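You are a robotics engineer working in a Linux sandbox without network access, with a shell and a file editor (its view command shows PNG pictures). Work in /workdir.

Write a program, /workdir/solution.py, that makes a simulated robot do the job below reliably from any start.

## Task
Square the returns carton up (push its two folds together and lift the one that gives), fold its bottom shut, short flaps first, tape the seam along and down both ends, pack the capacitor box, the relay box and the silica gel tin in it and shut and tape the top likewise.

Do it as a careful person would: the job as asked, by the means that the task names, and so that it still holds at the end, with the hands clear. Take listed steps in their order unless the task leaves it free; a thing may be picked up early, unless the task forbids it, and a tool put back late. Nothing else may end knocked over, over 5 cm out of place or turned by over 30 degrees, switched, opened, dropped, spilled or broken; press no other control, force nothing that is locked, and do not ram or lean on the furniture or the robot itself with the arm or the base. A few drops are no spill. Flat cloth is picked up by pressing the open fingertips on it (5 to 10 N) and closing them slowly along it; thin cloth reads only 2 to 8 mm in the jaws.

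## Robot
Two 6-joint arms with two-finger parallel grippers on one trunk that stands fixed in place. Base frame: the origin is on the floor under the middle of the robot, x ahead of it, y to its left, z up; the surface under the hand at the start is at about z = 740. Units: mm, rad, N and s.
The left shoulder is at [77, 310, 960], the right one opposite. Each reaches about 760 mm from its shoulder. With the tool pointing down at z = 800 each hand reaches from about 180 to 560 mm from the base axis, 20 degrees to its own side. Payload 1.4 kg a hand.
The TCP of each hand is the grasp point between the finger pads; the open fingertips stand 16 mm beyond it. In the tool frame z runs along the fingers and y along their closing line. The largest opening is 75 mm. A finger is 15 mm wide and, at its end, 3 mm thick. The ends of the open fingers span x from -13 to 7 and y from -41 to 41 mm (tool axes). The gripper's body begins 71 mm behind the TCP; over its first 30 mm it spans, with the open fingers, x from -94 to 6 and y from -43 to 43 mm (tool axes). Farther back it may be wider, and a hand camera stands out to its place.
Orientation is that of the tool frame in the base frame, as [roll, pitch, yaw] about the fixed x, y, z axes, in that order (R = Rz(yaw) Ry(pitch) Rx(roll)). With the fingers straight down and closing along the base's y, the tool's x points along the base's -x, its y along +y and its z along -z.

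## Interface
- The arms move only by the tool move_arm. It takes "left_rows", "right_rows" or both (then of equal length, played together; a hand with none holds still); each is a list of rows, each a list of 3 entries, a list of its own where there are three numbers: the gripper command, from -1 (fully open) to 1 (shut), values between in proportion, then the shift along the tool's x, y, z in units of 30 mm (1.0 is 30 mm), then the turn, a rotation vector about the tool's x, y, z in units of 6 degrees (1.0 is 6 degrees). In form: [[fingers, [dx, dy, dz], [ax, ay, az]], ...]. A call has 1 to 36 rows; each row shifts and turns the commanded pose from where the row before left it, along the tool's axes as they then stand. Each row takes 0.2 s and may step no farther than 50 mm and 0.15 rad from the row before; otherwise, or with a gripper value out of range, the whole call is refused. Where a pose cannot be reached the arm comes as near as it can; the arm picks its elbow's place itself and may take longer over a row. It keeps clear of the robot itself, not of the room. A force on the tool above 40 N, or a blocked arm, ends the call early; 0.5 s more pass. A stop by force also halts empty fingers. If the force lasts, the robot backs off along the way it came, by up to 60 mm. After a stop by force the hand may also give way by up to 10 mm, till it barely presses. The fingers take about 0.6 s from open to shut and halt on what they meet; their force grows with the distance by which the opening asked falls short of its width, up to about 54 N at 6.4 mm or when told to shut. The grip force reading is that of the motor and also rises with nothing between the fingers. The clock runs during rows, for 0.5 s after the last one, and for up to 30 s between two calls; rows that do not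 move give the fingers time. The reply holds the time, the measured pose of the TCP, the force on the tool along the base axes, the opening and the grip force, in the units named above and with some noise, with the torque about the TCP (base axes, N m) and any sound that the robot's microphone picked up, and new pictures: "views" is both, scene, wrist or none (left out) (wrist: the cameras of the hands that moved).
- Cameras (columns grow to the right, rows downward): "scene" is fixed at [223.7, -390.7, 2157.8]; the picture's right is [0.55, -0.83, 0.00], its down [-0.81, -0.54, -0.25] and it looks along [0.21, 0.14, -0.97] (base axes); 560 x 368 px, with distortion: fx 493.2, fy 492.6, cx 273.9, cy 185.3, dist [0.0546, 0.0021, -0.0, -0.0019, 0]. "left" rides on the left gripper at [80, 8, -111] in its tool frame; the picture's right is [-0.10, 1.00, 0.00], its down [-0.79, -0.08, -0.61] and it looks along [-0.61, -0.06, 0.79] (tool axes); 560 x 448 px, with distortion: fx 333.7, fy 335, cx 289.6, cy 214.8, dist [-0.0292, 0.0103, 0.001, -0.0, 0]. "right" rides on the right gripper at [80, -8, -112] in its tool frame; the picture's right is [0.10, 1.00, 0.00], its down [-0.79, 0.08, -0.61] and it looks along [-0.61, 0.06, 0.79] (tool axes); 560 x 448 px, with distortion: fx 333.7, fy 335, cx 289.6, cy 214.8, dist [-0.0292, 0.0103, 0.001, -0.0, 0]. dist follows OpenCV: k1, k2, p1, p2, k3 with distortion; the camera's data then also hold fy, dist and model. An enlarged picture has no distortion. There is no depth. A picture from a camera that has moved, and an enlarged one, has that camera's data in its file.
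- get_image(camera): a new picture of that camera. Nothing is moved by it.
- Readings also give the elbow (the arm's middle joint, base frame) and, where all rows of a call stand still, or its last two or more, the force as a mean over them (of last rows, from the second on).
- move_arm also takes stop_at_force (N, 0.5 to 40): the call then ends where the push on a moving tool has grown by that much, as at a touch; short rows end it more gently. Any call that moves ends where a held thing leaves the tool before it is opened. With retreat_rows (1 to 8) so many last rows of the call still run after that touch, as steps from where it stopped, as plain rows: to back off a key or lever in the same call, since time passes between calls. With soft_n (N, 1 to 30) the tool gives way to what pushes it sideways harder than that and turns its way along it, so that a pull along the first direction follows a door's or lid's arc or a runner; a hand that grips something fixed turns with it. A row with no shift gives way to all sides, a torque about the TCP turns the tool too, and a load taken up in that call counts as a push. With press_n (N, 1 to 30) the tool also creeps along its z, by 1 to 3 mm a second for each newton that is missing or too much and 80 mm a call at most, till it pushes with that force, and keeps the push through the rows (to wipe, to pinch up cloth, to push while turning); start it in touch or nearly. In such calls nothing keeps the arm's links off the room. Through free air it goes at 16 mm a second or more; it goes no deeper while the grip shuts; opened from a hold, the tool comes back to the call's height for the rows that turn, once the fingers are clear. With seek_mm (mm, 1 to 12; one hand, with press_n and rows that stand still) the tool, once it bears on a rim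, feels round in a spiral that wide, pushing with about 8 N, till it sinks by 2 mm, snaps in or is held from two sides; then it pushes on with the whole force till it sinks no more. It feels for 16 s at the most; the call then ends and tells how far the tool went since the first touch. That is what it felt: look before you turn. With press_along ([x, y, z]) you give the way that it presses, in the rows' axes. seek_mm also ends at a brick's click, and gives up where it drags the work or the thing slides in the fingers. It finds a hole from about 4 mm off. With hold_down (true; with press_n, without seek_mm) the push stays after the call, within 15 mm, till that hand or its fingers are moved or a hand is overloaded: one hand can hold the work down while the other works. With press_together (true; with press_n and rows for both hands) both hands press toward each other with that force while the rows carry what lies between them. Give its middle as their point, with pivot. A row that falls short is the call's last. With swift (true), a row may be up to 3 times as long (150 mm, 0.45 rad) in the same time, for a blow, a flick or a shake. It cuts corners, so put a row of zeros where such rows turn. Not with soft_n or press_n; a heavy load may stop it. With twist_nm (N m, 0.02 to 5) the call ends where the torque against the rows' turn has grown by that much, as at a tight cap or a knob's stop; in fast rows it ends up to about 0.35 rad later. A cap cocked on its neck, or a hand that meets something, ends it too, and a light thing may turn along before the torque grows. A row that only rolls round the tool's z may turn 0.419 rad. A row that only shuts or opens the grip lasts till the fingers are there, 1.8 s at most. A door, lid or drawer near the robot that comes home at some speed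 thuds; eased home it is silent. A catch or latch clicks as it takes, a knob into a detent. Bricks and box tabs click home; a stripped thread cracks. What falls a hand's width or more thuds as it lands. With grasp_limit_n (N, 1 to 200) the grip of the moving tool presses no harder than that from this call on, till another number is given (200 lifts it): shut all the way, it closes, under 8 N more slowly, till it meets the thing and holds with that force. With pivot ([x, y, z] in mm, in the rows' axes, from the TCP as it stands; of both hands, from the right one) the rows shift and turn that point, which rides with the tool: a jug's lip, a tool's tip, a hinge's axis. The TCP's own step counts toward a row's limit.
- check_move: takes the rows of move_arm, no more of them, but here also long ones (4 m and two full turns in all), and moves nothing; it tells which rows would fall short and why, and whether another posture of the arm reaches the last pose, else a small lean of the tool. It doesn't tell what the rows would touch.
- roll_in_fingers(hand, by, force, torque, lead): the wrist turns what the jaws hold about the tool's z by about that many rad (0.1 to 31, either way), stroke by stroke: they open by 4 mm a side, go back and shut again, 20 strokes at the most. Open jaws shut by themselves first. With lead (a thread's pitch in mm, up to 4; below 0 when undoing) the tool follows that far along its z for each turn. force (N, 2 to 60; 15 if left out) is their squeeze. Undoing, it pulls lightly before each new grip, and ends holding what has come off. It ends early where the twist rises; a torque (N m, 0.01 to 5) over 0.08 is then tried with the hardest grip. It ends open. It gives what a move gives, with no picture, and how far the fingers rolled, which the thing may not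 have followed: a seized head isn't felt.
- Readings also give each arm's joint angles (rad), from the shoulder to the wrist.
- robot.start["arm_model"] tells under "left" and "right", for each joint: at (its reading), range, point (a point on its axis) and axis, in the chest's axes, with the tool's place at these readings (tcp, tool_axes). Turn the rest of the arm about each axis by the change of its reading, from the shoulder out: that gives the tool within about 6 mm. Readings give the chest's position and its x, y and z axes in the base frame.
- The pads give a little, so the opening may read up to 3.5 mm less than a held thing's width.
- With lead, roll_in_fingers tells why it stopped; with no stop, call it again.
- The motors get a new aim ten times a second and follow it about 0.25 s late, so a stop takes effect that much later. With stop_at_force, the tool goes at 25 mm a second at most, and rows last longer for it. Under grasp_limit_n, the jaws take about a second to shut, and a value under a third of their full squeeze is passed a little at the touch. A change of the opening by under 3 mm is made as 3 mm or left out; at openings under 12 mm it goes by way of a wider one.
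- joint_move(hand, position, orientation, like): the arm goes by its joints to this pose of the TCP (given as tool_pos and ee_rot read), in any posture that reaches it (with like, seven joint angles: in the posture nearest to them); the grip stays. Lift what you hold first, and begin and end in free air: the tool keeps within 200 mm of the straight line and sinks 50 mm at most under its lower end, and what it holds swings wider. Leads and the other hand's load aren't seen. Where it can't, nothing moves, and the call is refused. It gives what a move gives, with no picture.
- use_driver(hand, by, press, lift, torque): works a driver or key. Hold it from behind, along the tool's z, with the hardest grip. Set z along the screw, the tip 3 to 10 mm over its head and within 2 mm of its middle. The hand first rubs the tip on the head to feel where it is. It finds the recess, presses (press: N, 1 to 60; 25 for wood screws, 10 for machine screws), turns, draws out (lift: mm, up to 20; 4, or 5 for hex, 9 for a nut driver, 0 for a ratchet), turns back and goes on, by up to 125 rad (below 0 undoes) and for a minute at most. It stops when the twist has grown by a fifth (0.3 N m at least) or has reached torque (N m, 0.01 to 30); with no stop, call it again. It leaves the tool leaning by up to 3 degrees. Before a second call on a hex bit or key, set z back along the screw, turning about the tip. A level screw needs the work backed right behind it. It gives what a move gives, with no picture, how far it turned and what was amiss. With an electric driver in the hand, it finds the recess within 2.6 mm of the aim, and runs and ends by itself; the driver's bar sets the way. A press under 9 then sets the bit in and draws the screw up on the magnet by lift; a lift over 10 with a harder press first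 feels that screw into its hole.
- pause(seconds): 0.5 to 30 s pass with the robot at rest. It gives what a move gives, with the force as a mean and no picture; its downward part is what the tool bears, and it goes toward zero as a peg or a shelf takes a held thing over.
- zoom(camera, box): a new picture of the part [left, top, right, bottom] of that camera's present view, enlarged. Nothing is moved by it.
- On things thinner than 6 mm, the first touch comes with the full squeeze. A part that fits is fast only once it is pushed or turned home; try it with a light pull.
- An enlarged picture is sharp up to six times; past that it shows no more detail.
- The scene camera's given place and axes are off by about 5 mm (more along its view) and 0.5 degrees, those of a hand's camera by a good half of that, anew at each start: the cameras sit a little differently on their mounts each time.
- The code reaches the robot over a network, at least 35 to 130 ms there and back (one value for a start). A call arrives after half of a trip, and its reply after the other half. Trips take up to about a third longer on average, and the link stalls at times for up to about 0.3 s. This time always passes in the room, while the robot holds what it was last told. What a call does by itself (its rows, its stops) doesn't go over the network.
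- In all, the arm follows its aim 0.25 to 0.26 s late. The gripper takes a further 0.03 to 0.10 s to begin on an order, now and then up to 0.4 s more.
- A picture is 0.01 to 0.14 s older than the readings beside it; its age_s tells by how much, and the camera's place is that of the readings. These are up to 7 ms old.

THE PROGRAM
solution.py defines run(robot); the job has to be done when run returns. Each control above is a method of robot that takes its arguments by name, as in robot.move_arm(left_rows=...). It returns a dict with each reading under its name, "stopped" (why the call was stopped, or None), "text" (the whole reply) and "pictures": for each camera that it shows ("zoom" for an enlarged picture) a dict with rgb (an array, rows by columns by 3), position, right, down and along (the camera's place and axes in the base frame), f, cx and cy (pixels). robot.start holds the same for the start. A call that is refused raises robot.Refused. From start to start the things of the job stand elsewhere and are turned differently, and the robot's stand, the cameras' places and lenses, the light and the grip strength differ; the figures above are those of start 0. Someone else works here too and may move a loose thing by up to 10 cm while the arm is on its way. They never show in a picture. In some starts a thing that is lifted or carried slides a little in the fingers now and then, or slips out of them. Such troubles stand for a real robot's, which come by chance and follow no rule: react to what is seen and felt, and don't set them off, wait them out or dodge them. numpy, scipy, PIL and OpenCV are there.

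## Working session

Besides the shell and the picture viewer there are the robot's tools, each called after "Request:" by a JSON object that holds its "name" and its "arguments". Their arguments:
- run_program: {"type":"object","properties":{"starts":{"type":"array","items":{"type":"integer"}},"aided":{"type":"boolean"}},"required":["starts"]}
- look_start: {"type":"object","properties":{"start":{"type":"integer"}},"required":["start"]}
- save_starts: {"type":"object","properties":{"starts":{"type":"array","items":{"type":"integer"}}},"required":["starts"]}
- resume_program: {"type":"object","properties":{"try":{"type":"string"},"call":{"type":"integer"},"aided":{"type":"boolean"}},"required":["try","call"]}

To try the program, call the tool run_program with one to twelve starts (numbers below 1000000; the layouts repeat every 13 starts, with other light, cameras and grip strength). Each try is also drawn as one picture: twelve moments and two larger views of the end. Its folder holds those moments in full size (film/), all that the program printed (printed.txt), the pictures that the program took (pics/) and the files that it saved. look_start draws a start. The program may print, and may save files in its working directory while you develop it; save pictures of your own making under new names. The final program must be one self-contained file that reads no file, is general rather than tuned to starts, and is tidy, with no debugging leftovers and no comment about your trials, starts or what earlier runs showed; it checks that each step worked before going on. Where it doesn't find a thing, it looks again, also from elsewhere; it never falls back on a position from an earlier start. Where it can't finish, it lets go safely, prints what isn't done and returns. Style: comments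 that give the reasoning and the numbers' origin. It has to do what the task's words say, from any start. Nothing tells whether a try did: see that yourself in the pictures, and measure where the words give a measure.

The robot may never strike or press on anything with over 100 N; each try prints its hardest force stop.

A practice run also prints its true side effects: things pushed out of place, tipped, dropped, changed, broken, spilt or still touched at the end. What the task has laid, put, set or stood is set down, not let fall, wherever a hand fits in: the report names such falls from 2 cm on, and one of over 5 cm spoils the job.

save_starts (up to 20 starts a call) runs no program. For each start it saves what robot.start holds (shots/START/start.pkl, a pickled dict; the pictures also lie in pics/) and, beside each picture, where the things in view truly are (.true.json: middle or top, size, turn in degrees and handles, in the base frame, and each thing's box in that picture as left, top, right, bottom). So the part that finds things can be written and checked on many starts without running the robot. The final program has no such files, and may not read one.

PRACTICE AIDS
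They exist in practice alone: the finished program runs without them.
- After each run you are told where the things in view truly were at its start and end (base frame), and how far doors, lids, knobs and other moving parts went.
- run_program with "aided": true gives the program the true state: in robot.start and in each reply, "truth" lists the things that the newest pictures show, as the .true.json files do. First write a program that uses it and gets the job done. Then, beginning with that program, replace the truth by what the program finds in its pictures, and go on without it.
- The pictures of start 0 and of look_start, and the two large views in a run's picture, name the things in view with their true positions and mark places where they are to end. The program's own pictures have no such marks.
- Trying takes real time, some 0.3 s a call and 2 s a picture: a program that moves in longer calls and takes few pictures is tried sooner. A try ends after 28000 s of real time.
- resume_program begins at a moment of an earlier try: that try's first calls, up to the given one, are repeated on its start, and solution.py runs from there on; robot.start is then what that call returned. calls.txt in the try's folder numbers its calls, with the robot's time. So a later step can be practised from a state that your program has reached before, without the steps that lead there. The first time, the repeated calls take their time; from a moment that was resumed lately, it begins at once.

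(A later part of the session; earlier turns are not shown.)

```bash
cd /workdir; cat src/h_taping.py src/i_packing.py
```

```text
class Taping(Bench):
    """Handles the tape gun."""

    def take_gun(self, grasp):
        arms = self.arms
        arms.travel({"right": self.gun.pose(grasp, 70)}, self.boxes(), {"right": -0.6})
        view = self.eyes.from_hand("right")
        gun, misfit = fit_outline(view, red_mask(view), self.gun, dict(x=4, y=4, yaw=2))
        self.expect(misfit < 0.45 and np.linalg.norm(gun.centre - self.gun.centre) < 45, "the tape gun is not where it was")
        self.gun = gun
        if arms.move({"right": gun.pose(grasp, 50)}, {"right": gun.pose(grasp)}, step=15):
            arms.fingers({"right": 1}, 4, grasp_limit_n=200)
            self.held["right"], arms.load["right"] = (gun, grasp), grasp.balls()
            arms.move({"right": gun.pose(grasp, 28)}, step=8)
        self.mind_gun()

    def mind_gun(self):
        self.expect(17 < self.arms.width("right") < 27, "the tape gun is not in the hand")  # its handle is 21 mm thick

    def put_gun(self, gun, grasp):
        arms = self.arms
        arms.move({"right": gun.pose(grasp, -3)}, step=5)
        arms.fingers({"right": -0.6})
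        del self.held["right"]
        arms.load["right"], self.gun = NOTHING, gun
        arms.move({"right": gun.pose(grasp, 70)})

    def carry_gun(self, goal):
        """Moves the gun to a goal unless it is there, lying on its side and just clear of the table."""
        arms = self.arms
        if np.linalg.norm(goal.centre - self.gun.centre) < 25 and abs(wrap(goal.yaw - self.gun.yaw)) < 10:
            return
        grasps = [Grasp(tilt, -1, side) for side in (0, 10, 20) for tilt in (20, 32, 45)]
        grasp = arms.easiest("right", grasps, lambda grasp: [gun.pose(grasp, up) for gun in (self.gun, goal) for up in (0, 70)],
                             self.table.tall + self.carton.boxes(), -0.6, 15)
        self.take_gun(grasp)
        gun = self.gun
        self.gun_home = self.gun_home or gun
        way = [gun.moved(t * (goal.x - gun.x), t * (goal.y - gun.y), t * wrap(goal.yaw - gun.yaw)) for t in np.linspace(0, 1, 6)]
        arms.move(*[{"right": gun.pose(grasp, 28)} for gun in way], step=15)
        self.mind_gun()
        self.put_gun(goal, grasp)

    def return_gun(self):
        home = self.gun_home
        self.carry_gun(home)
        self.find_gun()
        print("      home", home.centre, home.yaw, self.gun.centre, self.gun.yaw)
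        self.expect(np.linalg.norm(home.centre - self.gun.centre) < 32 and abs(wrap(home.yaw - self.gun.yaw)) < 15,
                    "the tape gun is not back in its place")

    def tape(self):
        """The left hand presses the long flaps shut, astride the seam, while the right one tapes."""
        arms = self.arms
        self.bring(TAPE_SPOTS)
        self.carry_gun(GUN_READY)
        carton = self.carton

        def astride(lean):
            return [tip("left", down(carton.yaw - 90, lean), carton.at(-35, 0, carton.top() + height), -force * Z)
                    for height, force in ((85, 0), (45, 0), (20, 6), (2, 25))]

        above, *pressing = astride(arms.easiest("left", (44, 50, 56, 62), astride, [], -1, 5))
        arms.travel({"left": above}, self.boxes(), {"left": -1})
        self.expect(self.still_there(), "the carton has been moved")
        arms.move(*[{"left": pose} for pose in pressing], step=6, settle=2)
        self.expect(MOCK or abs(arms.point("left")[2] - TABLE_Z - carton.top()) < 20, "the flaps do not go flat")
        self.take_gun(TAPING)
        # A strip that has gone astray is covered by the next, laid a little to one side.
        self.roll_tape(carton.but(flaps=SHUT), (0, 6, -6)[self.trial % 3], 0.5 * self.trial)
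        self.carton = carton.but(flaps=SHUT)
        seam = seam_taped(self.look(), self.carton).mean()
        tails = [self.eyes.tail(hand, self.carton, self.boxes()) for hand in HANDS]
        print("      taped", seam, tails)
        # A full tail is 60 mm long. Those of the top run into those of the bottom.
        if not MOCK and (seam < 0.95 or min(tails) < (90 if carton.under == SHUT else 50)):
            self.carton = self.carton.but(flaps=carton.flaps)
            raise Trouble("the tape does not cover the seam and both ends")

    def roll_tape(self, carton, aside, harder):
        """Draws the roller up the right end, along the seam and down the left end. Places are those
        of the roller's axis, from the middle of the carton's top: it has a radius of 12 mm."""
        arms = self.arms
        roller, top = TAPING.in_tool(Gun.ROLLER), carton.at(0, 0, carton.top())
        weights = (TAPING.in_tool(vec(15, -8, 0)), 4), (vec(-44, 0, -70), 4)  # the gun and the hand
        error = vec(0, 0, 0)  # where the roller is read to be, less where it is on the carton
        trim = vec(0, 0, 0)  # what the command needs beyond that

        def pose(u, height, swing, force=0 * X):
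            R = carton.frame @ turn(Y, -swing * DEG) @ np.c_[-Z, X, -Y] @ TAPING.axes
            return place("right", R, roller, top + carton.frame @ (vec(u, 0, height) + error + trim), carton.frame @ force, weights)

        def read():
            return (arms.point("right", roller) - top) @ carton.frame

        def go(*stations, step=8):
            """Gives by how much the roller falls short of the last station."""
            arms.move(*[{"right": pose(*station)} for station in stations], step=step, settle=2)
            self.mind_gun()
            u, height = stations[-1][:2]
            short = vec(u, 0, height) + error - read()
            print("      ", np.round(stations[-1][:3]), "short", short.round(), "F", (arms.force("right") @ carton.frame + 4.5 * Z).round(), "trim", trim.round(), "err", error.round(), arms.sounds.count("rip"))
            return short

        def roll(normal, newtons, *stations, pull=1.2):
            """Along one face. The soft wrist trails and strays, which is made up for as it goes."""
            for station in stations:
                short = go((*station, -newtons * normal + pull * np.cross(normal, Y)))
                self.expect(MOCK or abs(short @ normal) < 28 and np.abs(short).max() < 40, "the roller has lost its way on the carton")
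                trim[:] = np.clip(trim + vec(0.5, 0.8, 0.5) * (short - normal * (normal @ short)), -25, 25)
                error[:] -= 0.7 * normal * (normal @ short) * (not MOCK)

        def beside(lean):
            return [tip("left", down(carton.yaw - 90, lean, -30), carton.at(-75, 66, carton.top() + height), -force * Z)
                    for height, force in ((55, 0), (10, 5), (0, 17))]

        pressing = beside(arms.easiest("left", (38, 45, 52, 59), beside, [], 1, 5))
        arms.travel({"right": pose(172, -62, -8)}, self.others() + carton.boxes())
        short = go((172, -64, -8))
        error[1] = aside - short[1] - self.eyes.off_seam(carton, arms.point("right", roller))
        self.expect(abs(error[1]) < 30, "the tape gun has turned in the fingers")
        trim += short
        free = trim.copy()
        go((146, -64, -8))
        # The tape sticks from some 4 N on, and is then heard to rip off the roll.
        # Much more than that would push the carton from under the left hand.
        for newtons in vec(4.7, 5.7, 6.7) + harder:
            roll(X, newtons, (136, -64, -8), (136, -62, -8), pull=0)
            arms.sounds = []
            roll(X, newtons, (136, -50, -8), (136, -38, -8), (136, -26, -8))
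            if "rip" in arms.sounds or MOCK:
                break
        roll(X, newtons, (136, -14, -8), (136, -3, -8))
        trim[::2] = free[::2]
        go((134, 8, -6, -3 * X), (126, 20, -3, -1.5 * X), (110, 22, 0, -1.2 * X))
        roll(Z, 3, (110, 12, 2))
        roll(Z, 5, (110, 12, 2), *[(u, 12, 8) for u in (90, 68, 46, 25)])
        roll(Z, 5, (25, 12, 8), pull=-0.5)
        # The tape now holds the flaps, and the left hand can leave the seam. Should the carton
        # shift meanwhile, the roller goes with it.
        before = read()
        arms.move({"left": arms.shifted("left", 70 * Z)}, step=10)
        arms.fingers({"left": 1})
        arms.move(*[{"left": pose} for pose in pressing], step=10, settle=2)
        error[:2] += (read() - before)[:2]
        roll(Z, 5, *[(u, 12, np.interp(u, (-112, 0), (52, 12))) for u in (0, -25, -50, -72, -94, -112)])
        # The roller drops off the far edge when its axis is 4 to 14 mm beyond, which tells where that edge is.
        for u in range(-126, -190, -9):
            edge = read()[0]
            if go((u, 12, 52, -5 * Z - 1.2 * X))[2] > 9:
                break
        error[0], trim[::2] = edge + 129, free[::2]
        go((-150, -6, 52, -1.2 * Z), (-142, -8, 52, -1.2 * Z))
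        roll(-X, 4.4 + harder, *[(-136, height, 52) for height in (-8, -10, -22, -34)])
        roll(-X, 5.2 + harder, *[(-136, height, 52) for height in (-46, -58, -66)])
        # Drawn away by some 10 cm, the tape snaps.
        trim[:] = free
        go((-170, -58, 45), (-215, -25, 32), (-205, 50, 22), step=12)
        arms.move({"left": pressing[0]}, step=10)
        self.eyes.make_way(carton.outline(), self.others() + carton.boxes(), ["left"])
        go((-120, 75, 22), (40, 70, 12), (190, 45, 12), step=25)
        arms.travel({"right": self.gun.pose(TAPING, 28)}, self.others() + carton.boxes())
        self.mind_gun()
        self.put_gun(self.gun, TAPING)


class Packing(Bench):
    """Packs the goods. The right hand reaches into the carton; the left one passes it what lies too far."""
    # Places (u, v) on the carton's floor that the hand can reach between the upright flaps.
    SLOTS = {"capacitor box": (-42, -29), "relay box": (-42, 40), "silica gel tin": (58, -12)}
    LEANS = (0, 10, 20, 30, 40)

    def hold_rooms(self, hand, goods, holds, boxes):
        """The room for each hold (columns) on each of some goods (rows), on it and above it."""
        p, R = stack(good.pose(hold) for good in goods for hold in holds)
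        rooms = [self.arms.room(hand, p + by, R, boxes, -1) for by in (0 * Z, 50 * Z, R @ vec(20, 0, -75))]
        return np.min(rooms, 0).reshape(len(goods), len(holds))

    def best_hold(self, hand, good, lean, boxes):
        """The best hold with this lean, and its worth: the room, less a share for being askew.
        Jaws that are up to 24 degrees off a box's sides still pull it straight as they shut."""
        headings = range(0, 360, 15) if good.round else [way + off for way in (0, 180) for off in (0, -12, 12, -24, 24)]
        holds = list(itertools.product(headings, [lean], (0, -10, 10, -20, 20)))
        askew = [0.35 * abs(side) + 0.3 * abs(wrap(heading, 180)) * (not good.round) for heading, _, side in holds]
        worth = np.minimum(self.hold_rooms(hand, [good], holds, boxes)[0], 15) - askew
        return worth.max(), holds[worth.argmax()]

    def slot(self, name):
        """The places that a good passes on its way down into the carton, where it ends in its slot."""
        carton, (u, v), height = self.carton, self.SLOTS[name], Good.SIZES[name][2]
        return [Good(name, carton.at(u, share * v, 8 + height + up), carton.yaw + 90)
                for up, share in ((215, 0), (170, 0), (125, 0), (80, 0), (60, 1), (0, 1))]

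    def find_good(self, name):
        """Looks for a good with the scene camera, and where that fails, with the left hand's."""
        self.goods[name] = None
        self.eyes.make_way(grid(np.arange(260, 740, 40), np.arange(-80, 400, 40)), self.boxes())
        self.goods[name] = self.spot_good(self.eyes.view(), name)
        for x, y in ((480, 120), (630, 120), (630, 280), (480, 280), (330, 200), (340, 40), (560, -10)):
            if self.goods[name]:
                return
            spot = vec(x, y, TABLE_Z + 6 + Good.SIZES[name][2])
            good, score = match_rim(self.eyes.peer("left", spot, Z, self.boxes(), 210), Good(name, spot, 0), 110, 2.0, 88)
            self.goods[name] = good if score > 0.55 else None
        self.expect(self.goods[name], "the %s is not to be found" % name)

    def take_good(self, hand, name, hold):
        arms, guess = self.arms, self.goods[name]
        p, R = guess.pose(hold)
        arms.travel({hand: (p + R @ vec(20, 0, -75), R)}, self.boxes(), {hand: -1})
        seen, score = match_rim(self.eyes.from_hand(hand), guess, 45, 1.8, 12, True)
        x, y, _ = seen.top - guess.top
        good = self.goods[name] = guess.moved(x, y, 0 if guess.round else wrap(seen.yaw - guess.yaw, 180))
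        self.expect(score > 0.22 and np.hypot(x, y) < 35 and abs(good.yaw - guess.yaw) < 15, "the %s is not where it was" % name)
        arms.move({hand: good.pose(hold, 38)}, step=12)
        # The lower fingertip feels for what the good stands on; both then shut some 12 mm above that.
        tilt = 41 * abs(np.sin(hold[2] * DEG))
        height = arms.land(hand, 75) - tilt - (good.top[2] - good.size[2])
        self.expect(MOCK or height < 24, "a finger came down on the %s" % name)
        arms.move({hand: arms.shifted(hand, (5 + max(12 - tilt, 0)) * Z)}, step=5)
        arms.fingers({hand: 1}, 7, grasp_limit_n=12)  # no harder than is good for a light box
        self.held[hand], arms.load[hand] = (good, hold), good.balls(hold)
        arms.move({hand: arms.shifted(hand, 55 * Z)}, step=8)
        self.mind_good(hand)

    def mind_good(self, hand):
        good = self.held[hand][0]
        self.expect(MOCK or abs(self.arms.width(hand) + 1 - good.size[1]) < 5, "the %s is not in the hand" % good.name)

    def put_good(self, hand, good, hold, away):
        """Lowers a good until it stands, and lets go. `away` is where the hand goes from there."""
        arms = self.arms
        self.mind_good(hand)
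        arms.move({hand: good.pose(hold, 25)}, step=10)
        arms.land(hand, 55)
        self.expect(MOCK or arms.pose(hand)[0][2] - good.pose(hold)[0][2] < 22, "the %s came down on something" % good.name)
        self.mind_good(hand)
        arms.fingers({hand: 1 - (good.size[1] + 10) / 37.5})
        del self.held[hand]
        arms.load[hand] = NOTHING
        arms.move({hand: arms.shifted(hand, 30 * Z)}, *[{hand: pose} for pose in away], step=15)

    def pass_on(self, name, lean, boxes):
        """The left hand sets a good where the right one can take it with this lean."""
        good = self.goods[name]
        places = [Good(name, vec(x, y, TABLE_Z + 4 + good.size[2]), yaw) for x in range(300, 481, 30) for y in range(-40, 141, 30)
                  for yaw in ([0] if good.round else range(0, 180, 30)) if x > self.table.near + 35]
        gaps = np.array([box_gaps((place.top + place.rim()[0] - 20 * Z, 0), boxes).min() for place in places])
        places = [place for place, gap in zip(places, gaps) if gap > 30]
        self.expect(places, "there is no place to pass the %s on" % name)
        headings = range(0, 360, 45 if good.round else 180)
        taking = self.hold_rooms("right", places, [(heading, lean, 0) for heading in headings], boxes).max(1)
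        # On the bare mat a good stands straighter than on the edge of the board.
        bare = np.array([self.table.gap(place.top + place.rim()[0]).min() > 0 for place in places])
        plans = []
        for own in (*self.LEANS, -15):
            worth, hold = self.best_hold("left", good, own, boxes)
            # A good that comes down tilted by 12 degrees turns flat in the jaws.
            holds = [(heading, own - tilt, 0) for tilt in (0, 12) for heading in headings]
            putting = self.hold_rooms("left", places, holds, boxes).clip(max=18) - [0.4 * (own - lean) for _, lean, _ in holds]
            scores = np.minimum(np.minimum(putting.max(1), taking), 18) + 4 * bare
            best = scores.argmax()
            plans.append((min(worth + 6, scores[best]) + 0.2 * worth - 0.03 * abs(own), hold, places[best], holds[putting[best].argmax()]))
        worth, hold, place, put = max(plans, key=lambda plan: plan[0])
        print("   grip", round(worth), hold, place.top, place.yaw, put)
        self.take_good("left", name, hold)
        self.arms.travel({"left": place.pose(put, 55)}, self.boxes(), step=25)
        self.put_good("left", place, put, [place.pose(put, 70)])
        self.goods[name] = place

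    def pack(self, name):
        arms = self.arms
        self.look()
        self.bring(FOLD_SPOTS)
        if self.trial or not self.goods[name]:
            self.find_good(name)
        way = self.slot(name)
        holds = list(itertools.product((0, 180), range(10, 36, 5), (0, -6, 6, -12, 12)))
        rooms = arms.room("right", *stack(good.pose(hold) for good in way for hold in holds), self.carton.well(), -0.6).reshape(len(way), -1)
        # Brushing a flap from the inside does no harm, but coming down on its edge does.
        worth = np.minimum(rooms[:4].min(0), 20) + np.minimum(rooms[4:].min(0), 6) - np.abs(holds) @ vec(0, 0.05, 0.3)
        hold = holds[worth.argmax()]
        print("   grip", hold, rooms[:, worth.argmax()])
        good, self.goods[name] = self.goods[name], None
        boxes, self.goods[name] = self.boxes(), good
        if self.best_hold("right", good, hold[1], boxes)[0] < 8:
            self.pass_on(name, hold[1], boxes)
        taking = self.best_hold("right", self.goods[name], hold[1], boxes)[1]
        self.eyes.make_way(np.vstack([self.goods[name].top + 120 * CIRCLE, self.carton.rim()]), self.boxes(), ["left"])
        self.take_good("right", name, taking)
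        arms.travel({"right": way[0].pose(hold)}, self.boxes(), step=25)
        self.mind_good("right")
        self.expect(self.still_there(), "the carton has been moved")
        self.expect(arms.move(*[{"right": good.pose(hold)} for good in way[1:4]], step=10, stop_at_force=12) or MOCK, "the hand met a flap's edge")
        arms.move({"right": way[4].pose(hold)}, step=6)
        self.put_good("right", way[5], hold, [good.pose(hold) for good in way[4::-1]])
        del self.goods[name]
```

Request:
{"name": "run_program", "arguments": {"starts": [65,66,67,68,69,70,71,72,73,74,75,77], "aided": true}}

```text
start 65: the program ran to its end; ended at 358 s after 217 calls; force stops 0; side effects: none; picture: runs/081_start65/film.png
truly, at the start (base frame, mm): capacitor box middle [608.0, 157.0, 769.0], turned 88.0 degrees; returns carton inside top [480.0, -129.0, 828.0], turned -115.0 degrees; relay box middle [476.0, 171.0, 766.0], turned -70.0 degrees; silica gel tin middle [333.0, 102.0, 767.0], turned -41.0 degrees; returns board middle [474.0, 170.0, 744.0], turned -70.0 degrees; returns carton back bottom flap middle [364.0, -262.0, 752.0], turned to 0.0 degrees (shut 90.0, open 0.0); returns carton front bottom flap middle [435.0, -108.0, 742.0], turned to 0.0 degrees (shut 90.0, open 0.0); returns carton right bottom flap middle [352.0, -296.0, 745.0], turned to -0.0 degrees (shut 90.0, open 0.0); returns carton left bottom flap middle [453.0, -78.0, 749.0], turned to 0.0 degrees (shut 90.0, open 0.0); returns carton back wall middle [449.0, -302.0, 752.0], turned to 178.0 degrees (shut 90.0, open 0.0); returns carton right wall middle [434.0, -334.0, 745.0], turned to 2.0 degrees (shut 90.0, open 0.0); returns carton left wall middle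 [535.0, -116.0, 749.0], turned to 2.0 degrees (shut 90.0, open 0.0); returns carton back top flap middle [534.0, -341.0, 752.0], turned to 0.0 degrees (shut 90.0, open 0.0); returns carton right top flap middle [516.0, -371.0, 745.0], turned to -0.0 degrees (shut 90.0, open 0.0); returns carton front top flap middle [605.0, -187.0, 742.0], turned to 0.0 degrees (shut 90.0, open 0.0); returns carton left top flap middle [617.0, -154.0, 749.0], turned to 0.0 degrees (shut 90.0, open 0.0)
truly, at the end (base frame, mm): capacitor box middle [608.0, 157.0, 769.0], turned 88.0 degrees; returns carton inside top [296.0, -215.0, 829.0], turned -79.0 degrees; relay box middle [476.0, 171.0, 766.0], turned -70.0 degrees; silica gel tin middle [333.0, 102.0, 767.0], turned -41.0 degrees; returns carton left wall middle [333.0, -172.0, 749.0], turned to 2.0 degrees (shut 90.0, open 0.0); returns carton left bottom flap middle [245.0, -189.0, 748.0], turned to 0.4 degrees (shut 90.0, open 0.0); returns carton left top flap middle [421.0, -155.0, 748.0], turned to 0.2 degrees (shut 90.0, open 0.0); returns carton front bottom flap middle [248.0, -224.0, 742.0], turned to -0.1 degrees (shut 90.0, open 0.0); returns carton front top flap middle [432.0, -189.0, 742.0], turned to 0.1 degrees (shut 90.0, open 0.0); returns board middle [474.0, 170.0, 744.0], turned -70.0 degrees; returns carton back wall middle [371.0, -373.0, 752.0], turned to 178.0 degrees (shut 90.0, open 0.0); returns carton back top flap middle [464.0, -356.0, 752.0], turned to -0.1 degrees (shut 90.0, open 0.0); returns carton right top flap middle [466.0, -391.0, 745.0], turned to 0.2 degrees (shut 90.0, open 0.0); returns carton back bottom flap middle [279.0, -391.0, 752.0], turned to 0.0 degrees (shut 90.0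, open 0.0); returns carton right bottom flap middle [290.0, -425.0, 745.0], turned to 0.1 degrees (shut 90.0, open 0.0); red tape gun middle [473.0, -597.0, 769.0], turned -4.0 degrees
truly, parts that move: returns carton back bottom flap turns from 90 (shut) to 0 (open) degrees: 0 at the start, 0 to 0.4 on the way, 0 at the end; returns carton front bottom flap turns from 90 (shut) to 0 (open) degrees: 0 at the start, -3.4 to 0.1 on the way, -0.1 at the end; returns carton right bottom flap turns from 90 (shut) to 0 (open) degrees: -0 at the start, -0.1 to 0.1 on the way, 0.1 at the end; returns carton left bottom flap turns from 90 (shut) to 0 (open) degrees: 0 at the start, 0 to 3.6 on the way, 0.4 at the end; returns carton back wall turns from 90 (shut) to 0 (open) degrees: 178 at the start, 168.9 to 178 on the way, 178 at the end; returns carton right wall turns from 90 (shut) to 0 (open) degrees: 2 at the start, 2 to 11.1 on the way, 2 at the end; returns carton left wall turns from 90 (shut) to 0 (open) degrees: 2 at the start, 2 to 11.1 on the way, 2 at the end; returns carton back top flap turns from 90 (shut) to 0 (open) degrees: 0 at the start, -0.6 to 1.2 on the way, -0.1 at the end

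start 66: the program ran to its end; ended at 885 s after 422 calls; force stops 0; side effects: none; picture: runs/081_start66/film.png
truly, at the start (base frame, mm): returns carton middle [414.0, -127.0, 742.0], turned -115.0 degrees; capacitor box middle [470.0, 149.0, 769.0], turned 34.0 degrees; returns carton inside top [374.0, -108.0, 828.0], turned -115.0 degrees; relay box middle [350.0, 190.0, 766.0], turned -103.0 degrees; silica gel tin middle [309.0, 97.0, 768.0], turned 163.0 degrees; returns carton front bottom flap middle [330.0, -87.0, 742.0], turned to 0.0 degrees (shut 90.0, open 0.0); returns carton left bottom flap middle [348.0, -57.0, 749.0], turned to 0.0 degrees (shut 90.0, open 0.0); returns board middle [348.0, 191.0, 744.0], turned -103.0 degrees; returns carton left wall middle [429.0, -95.0, 749.0], turned to 2.0 degrees (shut 90.0, open 0.0); returns carton back bottom flap middle [257.0, -240.0, 752.0], turned to 0.0 degrees (shut 90.0, open 0.0); returns carton back wall middle [341.0, -281.0, 752.0], turned to 178.0 degrees (shut 90.0, open 0.0); returns carton left top flap middle [511.0, -134.0, 749.0], turned to 0.0 degrees (shut 90.0, open 0.0); returns carton front top flap middle [499.0, -168.0, 742.0], turned to 0.0 degrees (shut 90.0, open 0.0); returns carton back top flap middle [426.0, -321.0, 752.0], turned to 0.0 degrees (shut 90.0, open 0.0)
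truly, at the end (base frame, mm): returns carton middle [342.0, -220.0, 876.0], turned -50.0 degrees; capacitor box middle [469.0, 150.0, 769.0], turned 33.0 degrees; returns carton inside top [408.0, -164.0, 921.0], turned -50.0 degrees; relay box middle [350.0, 190.0, 766.0], turned -103.0 degrees; silica gel tin middle [309.0, 97.0, 768.0], turned 163.0 degrees; red tape gun middle [435.0, -530.0, 769.0], turned 46.0 degrees; returns board middle [348.0, 191.0, 744.0], turned -103.0 degrees; returns carton right wall middle [486.0, -255.0, 876.0], turned to 91.1 degrees (shut 90.0, open 0.0); returns carton front bottom flap middle [346.0, -216.0, 970.0], turned to 7.7 degrees (shut 90.0, open 0.0); returns carton right bottom flap middle [458.0, -223.0, 930.0], turned to 81.1 degrees (shut 90.0, open 0.0); returns carton left wall middle [329.0, -69.0, 876.0], turned to 91.1 degrees (shut 90.0, open 0.0); returns carton left bottom flap middle [357.0, -102.0, 926.0], turned to 86.4 degrees (shut 90.0, open 0.0); returns carton front top flap middle [342.0, -219.0, 783.0], turned to 0.9 degrees (shut 90.0, open 0.0); returns carton left top flap middle [329.0, -69.0, 787.0], turned to -0.2 degrees (shut 90.0, open 0.0); returns carton back bottom flap middle [460.0, -116.0, 967.0], turned to 23.1 degrees (shut 90.0, open 0.0); returns carton back wall middle [473.0, -105.0, 876.0], turned to 88.9 degrees (shut 90.0, open 0.0)
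truly, parts that move: returns carton front bottom flap turns from 90 (shut) to 0 (open) degrees: 0 at the start, -1.8 to 27.9 on the way, 7.7 at the end; returns carton left bottom flap turns from 90 (shut) to 0 (open) degrees: 0 at the start, -23.1 to 108.5 on the way, 86.4 at the end; returns carton left wall turns from 90 (shut) to 0 (open) degrees: 2 at the start, 2 to 133.4 on the way, 91.1 at the end; returns carton back bottom flap turns from 90 (shut) to 0 (open) degrees: 0 at the start, -8.8 to 58.3 on the way, 23.1 at the end; returns carton back wall turns from 90 (shut) to 0 (open) degrees: 178 at the start, 46.6 to 178 on the way, 88.9 at the end; returns carton left top flap turns from 90 (shut) to 0 (open) degrees: 0 at the start, -0.3 to 2.5 on the way, -0.2 at the end; returns carton front top flap turns from 90 (shut) to 0 (open) degrees: 0 at the start, -4.3 to 5.9 on the way, 0.9 at the end; returns carton back top flap turns from 90 (shut) to 0 (open) degrees: 0 at the start, -1.7 to 7.4 on the way, 1.2 at the end

start 67: the program ran to its end; ended at 189 s after 115 calls; force stops 0; side effects: none; picture: runs/081_start67/film.png
truly, at the start (base frame, mm): returns carton middle [487.0, -145.0, 742.0], turned -102.0 degrees; capacitor box middle [422.0, 82.0, 767.0], turned -87.0 degrees; returns carton inside top [443.0, -137.0, 828.0], turned -102.0 degrees; relay box middle [549.0, 168.0, 766.0], turned -68.0 degrees; silica gel tin middle [411.0, 208.0, 770.0], turned -26.0 degrees; returns carton back bottom flap middle [361.0, -293.0, 752.0], turned to 0.0 degrees (shut 90.0, open 0.0); returns carton front bottom flap middle [395.0, -127.0, 742.0], turned to 0.0 degrees (shut 90.0, open 0.0); returns carton left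 bottom flap middle [406.0, -93.0, 749.0], turned to 0.0 degrees (shut 90.0, open 0.0); returns carton back wall middle [453.0, -312.0, 752.0], turned to 178.0 degrees (shut 90.0, open 0.0); returns carton left wall middle [494.0, -111.0, 749.0], turned to 2.0 degrees (shut 90.0, open 0.0); returns carton back top flap middle [545.0, -331.0, 752.0], turned to 0.0 degrees (shut 90.0, open 0.0); returns carton front top flap middle [579.0, -164.0, 742.0], turned to 0.0 degrees (shut 90.0, open 0.0); returns carton left top flap middle [582.0, -129.0, 749.0], turned to 0.0 degrees (shut 90.0, open 0.0); returns board middle [547.0, 168.0, 744.0], turned -68.0 degrees
truly, at the end (base frame, mm): returns carton middle [386.0, -151.0, 742.0], turned -81.0 degrees; capacitor box middle [422.0, 82.0, 767.0], turned -87.0 degrees; relay box middle [549.0, 168.0, 766.0], turned -68.0 degrees; silica gel tin middle [411.0, 208.0, 770.0], turned -26.0 degrees; returns carton back bottom flap middle [299.0, -203.0, 911.0], turned to 0.0 degrees (shut 90.0, open 0.0); returns carton back wall middle [392.0, -188.0, 911.0], turned to 102.8 degrees (shut 90.0, open 0.0); returns carton right bottom flap middle [319.0, -304.0, 826.0], turned to -0.0 degrees (shut 90.0, open 0.0); returns carton left bottom flap middle [281.0, -64.0, 827.0], turned to 0.7 degrees (shut 90.0, open 0.0); returns carton front bottom flap middle [293.0, -166.0, 742.0], turned to 0.0 degrees (shut 90.0, open 0.0); returns carton right wall middle [408.0, -290.0, 826.0], turned to 77.2 degrees (shut 90.0, open 0.0); returns carton left wall middle [370.0, -49.0, 827.0], turned to 77.2 degrees (shut 90.0, open 0.0); returns carton back top flap middle [484.0, -173.0, 911.0], turned to 0.3 degrees (shut 90.0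, open 0.0); returns carton right top flap middle [497.0, -276.0, 826.0], turned to 0.0 degrees (shut 90.0, open 0.0); returns carton left top flap middle [458.0, -35.0, 827.0], turned to -0.0 degrees (shut 90.0, open 0.0); returns board middle [547.0, 168.0, 744.0], turned -68.0 degrees; returns carton front top flap middle [478.0, -136.0, 743.0], turned to 1.3 degrees (shut 90.0, open 0.0)
truly, parts that move: returns carton back bottom flap turns from 90 (shut) to 0 (open) degrees: 0 at the start, 0 to 0 on the way, 0 at the end; returns carton front bottom flap turns from 90 (shut) to 0 (open) degrees: 0 at the start, -0.4 to 0 on the way, 0 at the end; returns carton left bottom flap turns from 90 (shut) to 0 (open) degrees: 0 at the start, 0 to 0.8 on the way, 0.7 at the end; returns carton back wall turns from 90 (shut) to 0 (open) degrees: 178 at the start, 52.4 to 178 on the way, 102.8 at the end; returns carton left wall turns from 90 (shut) to 0 (open) degrees: 2 at the start, 2 to 127.6 on the way, 77.2 at the end; returns carton back top flap turns from 90 (shut) to 0 (open) degrees: 0 at the start, 0 to 0.5 on the way, 0.3 at the end; returns carton front top flap turns from 90 (shut) to 0 (open) degrees: 0 at the start, 0 to 1.3 on the way, 1.3 at the end; returns carton left top flap turns from 90 (shut) to 0 (open) degrees: 0 at the start, 0 to 0 on the way, -0 at the end

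start 68: the program ran to its end; ended at 495 s after 256 calls; force stops 5, the hardest at 42 N; side effects: none; picture: runs/081_start68/film.png
truly, at the start (base frame, mm): returns carton middle [476.0, -154.0, 742.0], turned -54.0 degrees; capacitor box middle [585.0, 170.0, 769.0], turned 16.0 degrees; returns carton inside top [440.0, -180.0, 828.0], turned -54.0 degrees; relay box middle [505.0, 101.0, 766.0], turned -76.0 degrees; silica gel tin middle [374.0, 95.0, 771.0], turned 38.0 degrees; returns carton left bottom flap middle [383.0, -178.0, 749.0], turned to 0.0 degrees (shut 90.0, open 0.0); returns carton front bottom flap middle [400.0, -209.0, 742.0], turned to 0.0 degrees (shut 90.0, open 0.0); returns carton left wall middle [456.0, -126.0, 749.0], turned to 2.0 degrees (shut 90.0, open 0.0); returns carton left top flap middle [529.0, -73.0, 749.0], turned to 0.0 degrees (shut 90.0, open 0.0); returns carton back bottom flap middle [500.0, -347.0, 752.0], turned to 0.0 degrees (shut 90.0, open 0.0); returns carton front top flap middle [552.0, -99.0, 742.0], turned to 0.0 degrees (shut 90.0, open 0.0); returns carton back wall middle [576.0, -292.0, 752.0], turned to 178.0 degrees (shut 90.0, open 0.0); returns board middle [503.0, 101.0, 744.0], turned -76.0 degrees; returns carton back top flap middle [652.0, -237.0, 752.0], turned to 0.0 degrees (shut 90.0, open 0.0)
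truly, at the end (base frame, mm): returns carton middle [377.0, -195.0, 876.0], turned -78.0 degrees; capacitor box middle [585.0, 170.0, 769.0], turned 16.0 degrees; returns carton inside top [462.0, -176.0, 921.0], turned -78.0 degrees; relay box middle [505.0, 102.0, 766.0], turned -76.0 degrees; silica gel tin middle [374.0, 96.0, 771.0], turned 38.0 degrees; returns carton right bottom flap middle [488.0, -293.0, 966.0], turned to 1.5 degrees (shut 90.0, open 0.0); returns carton right wall middle [488.0, -294.0, 876.0], turned to 90.8 degrees (shut 90.0, open 0.0); returns carton back bottom flap middle [543.0, -156.0, 970.0], turned to 5.7 degrees (shut 90.0, open 0.0); returns carton front bottom flap middle [378.0, -195.0, 970.0], turned to 0.3 degrees (shut 90.0, open 0.0); returns carton back wall middle [547.0, -155.0, 876.0], turned to 89.2 degrees (shut 90.0, open 0.0); returns carton right top flap middle [488.0, -295.0, 786.0], turned to -1.3 degrees (shut 90.0, open 0.0); returns carton left bottom flap middle [436.0, -55.0, 966.0], turned to -1.9 degrees (shut 90.0, open 0.0); returns carton back top flap middle [542.0, -156.0, 783.0], turned to 6.1 degrees (shut 90.0, open 0.0); returns carton front top flap middle [377.0, -195.0, 783.0], turned to 0.2 degrees (shut 90.0, open 0.0); returns carton left wall middle [436.0, -56.0, 876.0], turned to 90.8 degrees (shut 90.0, open 0.0); returns board middle [503.0, 101.0, 744.0], turned -76.0 degrees
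truly, parts that move: returns carton left bottom flap turns from 90 (shut) to 0 (open) degrees: 0 at the start, -19.8 to 2.3 on the way, -1.9 at the end; returns carton front bottom flap turns from 90 (shut) to 0 (open) degrees: 0 at the start, 0 to 0.3 on the way, 0.3 at the end; returns carton left wall turns from 90 (shut) to 0 (open) degrees: 2 at the start, 2 to 133.3 on the way, 90.8 at the end; returns carton left top flap turns from 90 (shut) to 0 (open) degrees: 0 at the start, -1.5 to 0.5 on the way, 0.5 at the end; returns carton back bottom flap turns from 90 (shut) to 0 (open) degrees: 0 at the start, -11.5 to 21.8 on the way, 5.7 at the end; returns carton front top flap turns from 90 (shut) to 0 (open) degrees: 0 at the start, -1 to 6.3 on the way, 0.2 at the end; returns carton back wall turns from 90 (shut) to 0 (open) degrees: 178 at the start, 46.7 to 178 on the way, 89.2 at the end; returns carton back top flap turns from 90 (shut) to 0 (open) degrees: 0 at the start, -0.1 to 6.1 on the way, 6.1 at the end

start 69: the program ran to its end; ended at 206 s after 125 calls; force stops 0; side effects: none; picture: runs/081_start69/film.png
truly, at the start (base frame, mm): returns carton middle [429.0, -274.0, 742.0], turned -98.0 degrees; capacitor box middle [499.0, -38.0, 769.0], turned -115.0 degrees; returns carton inside top [385.0, -268.0, 828.0], turned -98.0 degrees; relay box middle [448.0, 64.0, 766.0], turned -110.0 degrees; silica gel tin middle [293.0, 137.0, 763.0], turned 147.0 degrees; returns carton back bottom flap middle [312.0, -429.0, 752.0], turned to 0.0 degrees (shut 90.0, open 0.0); returns carton back wall middle [405.0, -442.0, 752.0], turned to 178.0 degrees (shut 90.0, open 0.0); returns carton front bottom flap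 middle [336.0, -261.0, 742.0], turned to 0.0 degrees (shut 90.0, open 0.0); returns carton left bottom flap middle [345.0, -227.0, 749.0], turned to 0.0 degrees (shut 90.0, open 0.0); returns carton left wall middle [434.0, -239.0, 749.0], turned to 2.0 degrees (shut 90.0, open 0.0); returns board middle [446.0, 65.0, 744.0], turned -110.0 degrees; returns carton back top flap middle [498.0, -456.0, 752.0], turned to 0.0 degrees (shut 90.0, open 0.0); returns carton front top flap middle [522.0, -288.0, 742.0], turned to 0.0 degrees (shut 90.0, open 0.0); returns carton left top flap middle [523.0, -252.0, 749.0], turned to 0.0 degrees (shut 90.0, open 0.0); red tape gun middle [442.0, -699.0, 769.0], turned 9.0 degrees
truly, at the end (base frame, mm): returns carton middle [386.0, -262.0, 742.0], turned -80.0 degrees; capacitor box middle [499.0, -38.0, 769.0], turned -115.0 degrees; relay box middle [448.0, 64.0, 766.0], turned -110.0 degrees; silica gel tin middle [293.0, 137.0, 763.0], turned 147.0 degrees; returns carton back bottom flap middle [304.0, -339.0, 904.0], turned to -0.0 degrees (shut 90.0, open 0.0); returns carton right bottom flap middle [324.0, -428.0, 822.0], turned to -0.0 degrees (shut 90.0, open 0.0); returns carton back wall middle [397.0, -323.0, 904.0], turned to 111.3 degrees (shut 90.0, open 0.0); returns carton right wall middle [413.0, -412.0, 822.0], turned to 68.7 degrees (shut 90.0, open 0.0); returns board middle [446.0, 65.0, 744.0], turned -110.0 degrees; returns carton front bottom flap middle [293.0, -279.0, 742.0], turned to 0.0 degrees (shut 90.0, open 0.0); returns carton right top flap middle [501.0, -396.0, 822.0], turned to -0.1 degrees (shut 90.0, open 0.0); returns carton back top flap middle [489.0, -306.0, 904.0], turned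 to 0.4 degrees (shut 90.0, open 0.0); returns carton left bottom flap middle [281.0, -189.0, 823.0], turned to 0.3 degrees (shut 90.0, open 0.0); red tape gun middle [442.0, -699.0, 769.0], turned 9.0 degrees; returns carton left wall middle [369.0, -173.0, 824.0], turned to 68.7 degrees (shut 90.0, open 0.0); returns carton left top flap middle [458.0, -157.0, 823.0], turned to 1.0 degrees (shut 90.0, open 0.0)
truly, parts that move: returns carton back bottom flap turns from 90 (shut) to 0 (open) degrees: 0 at the start, 0 to 0 on the way, -0 at the end; returns carton back wall turns from 90 (shut) to 0 (open) degrees: 178 at the start, 57.4 to 178 on the way, 111.3 at the end; returns carton front bottom flap turns from 90 (shut) to 0 (open) degrees: 0 at the start, 0 to 0 on the way, 0 at the end; returns carton left bottom flap turns from 90 (shut) to 0 (open) degrees: 0 at the start, 0 to 0.4 on the way, 0.3 at the end; returns carton left wall turns from 90 (shut) to 0 (open) degrees: 2 at the start, 2 to 122.6 on the way, 68.7 at the end; returns carton back top flap turns from 90 (shut) to 0 (open) degrees: 0 at the start, 0 to 0.5 on the way, 0.4 at the end; returns carton front top flap turns from 90 (shut) to 0 (open) degrees: 0 at the start, 0 to 0.7 on the way, 0.7 at the end; returns carton left top flap turns from 90 (shut) to 0 (open) degrees: 0 at the start, 0 to 1 on the way, 1 at the end

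start 70: the program ran to its end; ended at 569 s after 303 calls; force stops 1, the hardest at 40 N; side effects: none; picture: runs/081_start70/film.png
truly, at the start (base frame, mm): returns carton middle [468.0, -130.0, 742.0], turned -85.0 degrees; capacitor box middle [630.0, 83.0, 769.0], turned -83.0 degrees; returns carton inside top [424.0, -133.0, 828.0], turned -85.0 degrees; relay box middle [538.0, 147.0, 766.0], turned -92.0 degrees; silica gel tin middle [425.0, 216.0, 771.0], turned 142.0 degrees; returns carton left bottom flap middle [376.0, -102.0, 749.0], turned to 0.0 degrees (shut 90.0, open 0.0); returns carton front bottom flap middle [375.0, -137.0, 742.0], turned to 0.0 degrees (shut 90.0, open 0.0); returns carton left wall middle [466.0, -95.0, 749.0], turned to 2.0 degrees (shut 90.0, open 0.0); returns carton back bottom flap middle [389.0, -306.0, 752.0], turned to 0.0 degrees (shut 90.0, open 0.0); returns carton back wall middle [482.0, -299.0, 752.0], turned to 178.0 degrees (shut 90.0, open 0.0); returns carton left top flap middle [555.0, -87.0, 749.0], turned to 0.0 degrees (shut 90.0, open 0.0); returns carton front top flap middle [562.0, -122.0, 742.0], turned to 0.0 degrees (shut 90.0, open 0.0); returns carton back top flap middle [576.0, -291.0, 752.0], turned to 0.0 degrees (shut 90.0, open 0.0); returns board middle [536.0, 147.0, 744.0], turned -92.0 degrees
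truly, at the end (base frame, mm): returns carton middle [341.0, -447.0, 876.0], turned 4.0 degrees; capacitor box middle [630.0, 83.0, 769.0], turned -83.0 degrees; relay box middle [538.0, 147.0, 766.0], turned -92.0 degrees; silica gel tin middle [425.0, 216.0, 771.0], turned 142.0 degrees; returns carton front bottom flap middle [342.0, -450.0, 970.0], turned to -4.7 degrees (shut 90.0, open 0.0); returns carton left bottom flap middle [268.0, -381.0, 965.0], turned to 11.9 degrees (shut 90.0, open 0.0); returns carton left wall middle [261.0, -377.0, 876.0], turned to 57.6 degrees (shut 90.0, open 0.0); returns carton back bottom flap middle [423.0, -296.0, 970.0], turned to 2.7 degrees (shut 90.0, open 0.0); returns carton right bottom flap middle [503.0, -363.0, 966.0], turned to 0.3 degrees (shut 90.0, open 0.0); returns carton front top flap middle [341.0, -446.0, 783.0], turned to 0.2 degrees (shut 90.0, open 0.0); returns carton left top flap middle [261.0, -377.0, 787.0], turned to 0.4 degrees (shut 90.0, open 0.0); returns carton right wall middle [503.0, -363.0, 876.0], turned to 57.6 degrees (shut 90.0, open 0.0); returns carton back wall middle [423.0, -294.0, 876.0], turned to 122.4 degrees (shut 90.0, open 0.0); returns board middle [536.0, 147.0, 744.0], turned -92.0 degrees; returns carton right top flap middle [504.0, -363.0, 787.0], turned to -0.9 degrees (shut 90.0, open 0.0); returns carton back top flap middle [423.0, -296.0, 783.0], turned to 3.6 degrees (shut 90.0, open 0.0)
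truly, parts that move: returns carton left bottom flap turns from 90 (shut) to 0 (open) degrees: 0 at the start, -15.8 to 30.4 on the way, 11.9 at the end; returns carton front bottom flap turns from 90 (shut) to 0 (open) degrees: 0 at the start, -7.6 to 0.1 on the way, -4.7 at the end; returns carton left wall turns from 90 (shut) to 0 (open) degrees: 2 at the start, 2 to 124.2 on the way, 57.6 at the end; returns carton back bottom flap turns from 90 (shut) to 0 (open) degrees: 0 at the start, -9.9 to 16.2 on the way, 2.7 at the end; returns carton back wall turns from 90 (shut) to 0 (open) degrees: 178 at the start, 55.8 to 178 on the way, 122.4 at the end; returns carton left top flap turns from 90 (shut) to 0 (open) degrees: 0 at the start, 0 to 0.4 on the way, 0.4 at the end; returns carton front top flap turns from 90 (shut) to 0 (open) degrees: 0 at the start, -0.3 to 7.4 on the way, 0.2 at the end; returns carton back top flap turns from 90 (shut) to 0 (open) degrees: 0 at the start, 0 to 6.2 on the way, 3.6 at the end

start 71: the program ran to its end; ended at 1070 s after 519 calls; force stops 1, the hardest at 41 N; side effects: none; picture: runs/081_start71/film.png
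truly, at the start (base frame, mm): returns carton middle [491.0, -7.0, 742.0], turned -85.0 degrees; capacitor box middle [599.0, 328.0, 769.0], turned -21.0 degrees; returns carton inside top [446.0, -10.0, 828.0], turned -85.0 degrees; relay box middle [494.0, 263.0, 766.0], turned -79.0 degrees; silica gel tin middle [611.0, 191.0, 769.0], turned -178.0 degrees; returns carton front bottom flap middle [397.0, -15.0, 742.0], turned to 0.0 degrees (shut 90.0, open 0.0); returns carton left bottom flap middle [398.0, 21.0, 749.0], turned to 0.0 degrees (shut 90.0, open 0.0); returns carton back bottom flap middle [412.0, -184.0, 752.0], turned to 0.0 degrees (shut 90.0, open 0.0); returns carton right bottom flap middle [418.0, -219.0, 745.0], turned to -0.0 degrees (shut 90.0, open 0.0); returns carton left wall middle [488.0, 28.0, 749.0], turned to 2.0 degrees (shut 90.0, open 0.0); returns carton back wall middle [505.0, -176.0, 752.0], turned to 178.0 degrees (shut 90.0, open 0.0); returns carton left top flap middle [578.0, 36.0, 749.0], turned to 0.0 degrees (shut 90.0, open 0.0); returns carton front top flap middle [584.0, 1.0, 742.0], turned to 0.0 degrees (shut 90.0, open 0.0); returns carton back top flap middle [599.0, -168.0, 752.0], turned to 0.0 degrees (shut 90.0, open 0.0); returns board middle [492.0, 263.0, 744.0], turned -79.0 degrees
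truly, at the end (base frame, mm): returns carton middle [339.0, -219.0, 876.0], turned -83.0 degrees; capacitor box middle [599.0, 328.0, 769.0], turned -21.0 degrees; returns carton inside top [425.0, -209.0, 921.0], turned -83.0 degrees; relay box middle [494.0, 263.0, 766.0], turned -79.0 degrees; silica gel tin middle [617.0, 195.0, 770.0], turned -179.0 degrees; red tape gun middle [446.0, -523.0, 769.0], turned 52.0 degrees; returns board middle [492.0, 263.0, 744.0], turned -79.0 degrees; returns carton right top flap middle [439.0, -330.0, 787.0], turned to 0.2 degrees (shut 90.0, open 0.0); returns carton right bottom flap middle [434.0, -287.0, 927.0], turned to 84.8 degrees (shut 90.0, open 0.0); returns carton front top flap middle [339.0, -219.0, 783.0], turned to 0.6 degrees (shut 90.0, open 0.0); returns carton left wall middle [411.0, -88.0, 876.0], turned to 89.8 degrees (shut 90.0, open 0.0); returns carton front bottom flap middle [356.0, -217.0, 967.0], turned to 23.7 degrees (shut 90.0, open 0.0); returns carton back wall middle [511.0, -199.0, 876.0], turned to 90.2 degrees (shut 90.0, open 0.0); returns carton back top flap middle [511.0, -199.0, 783.0], turned to 0.9 degrees (shut 90.0, open 0.0); returns carton left top flap middle [411.0, -88.0, 787.0], turned to 0.3 degrees (shut 90.0, open 0.0); returns carton back bottom flap middle [492.0, -201.0, 966.0], turned to 26.6 degrees (shut 90.0, open 0.0)
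truly, parts that move: returns carton front bottom flap turns from 90 (shut) to 0 (open) degrees: 0 at the start, -1.5 to 90.3 on the way, 23.7 at the end; returns carton left bottom flap turns from 90 (shut) to 0 (open) degrees: 0 at the start, -19.7 to 124 on the way, 84.2 at the end; returns carton back bottom flap turns from 90 (shut) to 0 (open) degrees: 0 at the start, -12 to 62.3 on the way, 26.6 at the end; returns carton right bottom flap turns from 90 (shut) to 0 (open) degrees: -0 at the start, -1.3 to 125.3 on the way, 84.8 at the end; returns carton left wall turns from 90 (shut) to 0 (open) degrees: 2 at the start, 2 to 123.4 on the way, 89.8 at the end; returns carton back wall turns from 90 (shut) to 0 (open) degrees: 178 at the start, 56.6 to 178 on the way, 90.2 at the end; returns carton left top flap turns from 90 (shut) to 0 (open) degrees: 0 at the start, 0 to 0.8 on the way, 0.3 at the end; returns carton front top flap turns from 90 (shut) to 0 (open) degrees: 0 at the start, -7.8 to 6.1 on the way, 0.6 at the end

start 72: the program ran to its end; ended at 738 s after 402 calls; force stops 0; side effects: none; picture: runs/081_start72/film.png
truly, at the start (base frame, mm): returns carton middle [315.0, -110.0, 742.0], turned -92.0 degrees; capacitor box middle [507.0, 168.0, 769.0], turned -67.0 degrees; returns carton inside top [271.0, -108.0, 828.0], turned -92.0 degrees; relay box middle [387.0, 141.0, 766.0], turned -81.0 degrees; silica gel tin middle [274.0, 119.0, 771.0], turned 143.0 degrees; returns board middle [385.0, 141.0, 744.0], turned -81.0 degrees; returns carton back wall middle [309.0, -279.0, 752.0], turned to 178.0 degrees (shut 90.0, open 0.0); returns carton back top flap middle [403.0, -283.0, 752.0], turned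 to 0.0 degrees (shut 90.0, open 0.0); returns carton front top flap middle [409.0, -113.0, 742.0], turned to 0.0 degrees (shut 90.0, open 0.0); returns carton left wall middle [317.0, -74.0, 749.0], turned to 2.0 degrees (shut 90.0, open 0.0); returns carton left top flap middle [406.0, -78.0, 749.0], turned to 0.0 degrees (shut 90.0, open 0.0); returns carton back bottom flap middle [215.0, -276.0, 752.0], turned to 0.0 degrees (shut 90.0, open 0.0); returns carton front bottom flap middle [222.0, -106.0, 742.0], turned to 0.0 degrees (shut 90.0, open 0.0); returns carton left bottom flap middle [227.0, -71.0, 749.0], turned to 0.0 degrees (shut 90.0, open 0.0); leaflet middle [775.0, -238.0, 873.0], turned -101.0 degrees
truly, at the end (base frame, mm): returns carton middle [327.0, -386.0, 876.0], turned -11.0 degrees; capacitor box middle [507.0, 168.0, 769.0], turned -67.0 degrees; relay box middle [387.0, 141.0, 766.0], turned -81.0 degrees; silica gel tin middle [274.0, 119.0, 771.0], turned 143.0 degrees; returns carton front bottom flap middle [326.0, -387.0, 970.0], turned to -0.4 degrees (shut 90.0, open 0.0); returns carton front top flap middle [327.0, -386.0, 783.0], turned to 0.3 degrees (shut 90.0, open 0.0); returns carton left wall middle [264.0, -297.0, 876.0], turned to 59.3 degrees (shut 90.0, open 0.0); returns carton left bottom flap middle [262.0, -296.0, 966.0], turned to -2.6 degrees (shut 90.0, open 0.0); returns carton left top flap middle [264.0, -298.0, 787.0], turned to 1.1 degrees (shut 90.0, open 0.0); returns carton right wall middle [502.0, -344.0, 876.0], turned to 59.3 degrees (shut 90.0, open 0.0); returns carton back wall middle [439.0, -255.0, 876.0], turned to 120.7 degrees (shut 90.0, open 0.0); returns carton back bottom flap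 middle [438.0, -260.0, 970.0], turned to 7.0 degrees (shut 90.0, open 0.0); returns carton right bottom flap middle [503.0, -345.0, 966.0], turned to -1.4 degrees (shut 90.0, open 0.0); red tape gun middle [361.0, -605.0, 769.0], turned -8.0 degrees; returns carton right top flap middle [502.0, -344.0, 787.0], turned to -0.0 degrees (shut 90.0, open 0.0); returns carton back top flap middle [439.0, -255.0, 783.0], turned to 0.4 degrees (shut 90.0, open 0.0)
truly, parts that move: returns carton back wall turns from 90 (shut) to 0 (open) degrees: 178 at the start, 52.9 to 178 on the way, 120.7 at the end; returns carton back top flap turns from 90 (shut) to 0 (open) degrees: 0 at the start, -0.8 to 0.8 on the way, 0.4 at the end; returns carton front top flap turns from 90 (shut) to 0 (open) degrees: 0 at the start, 0 to 13.3 on the way, 0.3 at the end; returns carton left wall turns from 90 (shut) to 0 (open) degrees: 2 at the start, 2 to 127.1 on the way, 59.3 at the end; returns carton left top flap turns from 90 (shut) to 0 (open) degrees: 0 at the start, -1.9 to 4.7 on the way, 1.1 at the end; returns carton back bottom flap turns from 90 (shut) to 0 (open) degrees: 0 at the start, -9.7 to 21.8 on the way, 7 at the end; returns carton front bottom flap turns from 90 (shut) to 0 (open) degrees: 0 at the start, -0.5 to 0.2 on the way, -0.4 at the end; returns carton left bottom flap turns from 90 (shut) to 0 (open) degrees: 0 at the start, -16.6 to 0.4 on the way, -2.6 at the end

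start 73: the program ran to its end; ended at 557 s after 291 calls; force stops 1, the hardest at 40 N; side effects: none; picture: runs/081_start73/film.png
truly, at the start (base frame, mm): returns carton middle [435.0, -225.0, 742.0], turned -92.0 degrees; capacitor box middle [573.0, 7.0, 769.0], turned 3.0 degrees; returns carton inside top [390.0, -223.0, 828.0], turned -92.0 degrees; relay box middle [480.0, 104.0, 766.0], turned -108.0 degrees; silica gel tin middle [401.0, 76.0, 771.0], turned 65.0 degrees; returns carton left bottom flap middle [346.0, -186.0, 749.0], turned to 0.0 degrees (shut 90.0, open 0.0); returns carton front bottom flap middle [341.0, -221.0, 742.0], turned to 0.0 degrees (shut 90.0, open 0.0); returns carton left wall middle [436.0, -189.0, 749.0], turned to 2.0 degrees (shut 90.0, open 0.0); returns carton back bottom flap middle [335.0, -391.0, 752.0], turned to 0.0 degrees (shut 90.0, open 0.0); returns carton back wall middle [428.0, -394.0, 752.0], turned to 178.0 degrees (shut 90.0, open 0.0); returns carton left top flap middle [526.0, -193.0, 749.0], turned to 0.0 degrees (shut 90.0, open 0.0); returns carton front top flap middle [528.0, -228.0, 742.0], turned to 0.0 degrees (shut 90.0, open 0.0); returns carton back top flap middle [522.0, -398.0, 752.0], turned to 0.0 degrees (shut 90.0, open 0.0); returns board middle [478.0, 105.0, 744.0], turned -108.0 degrees
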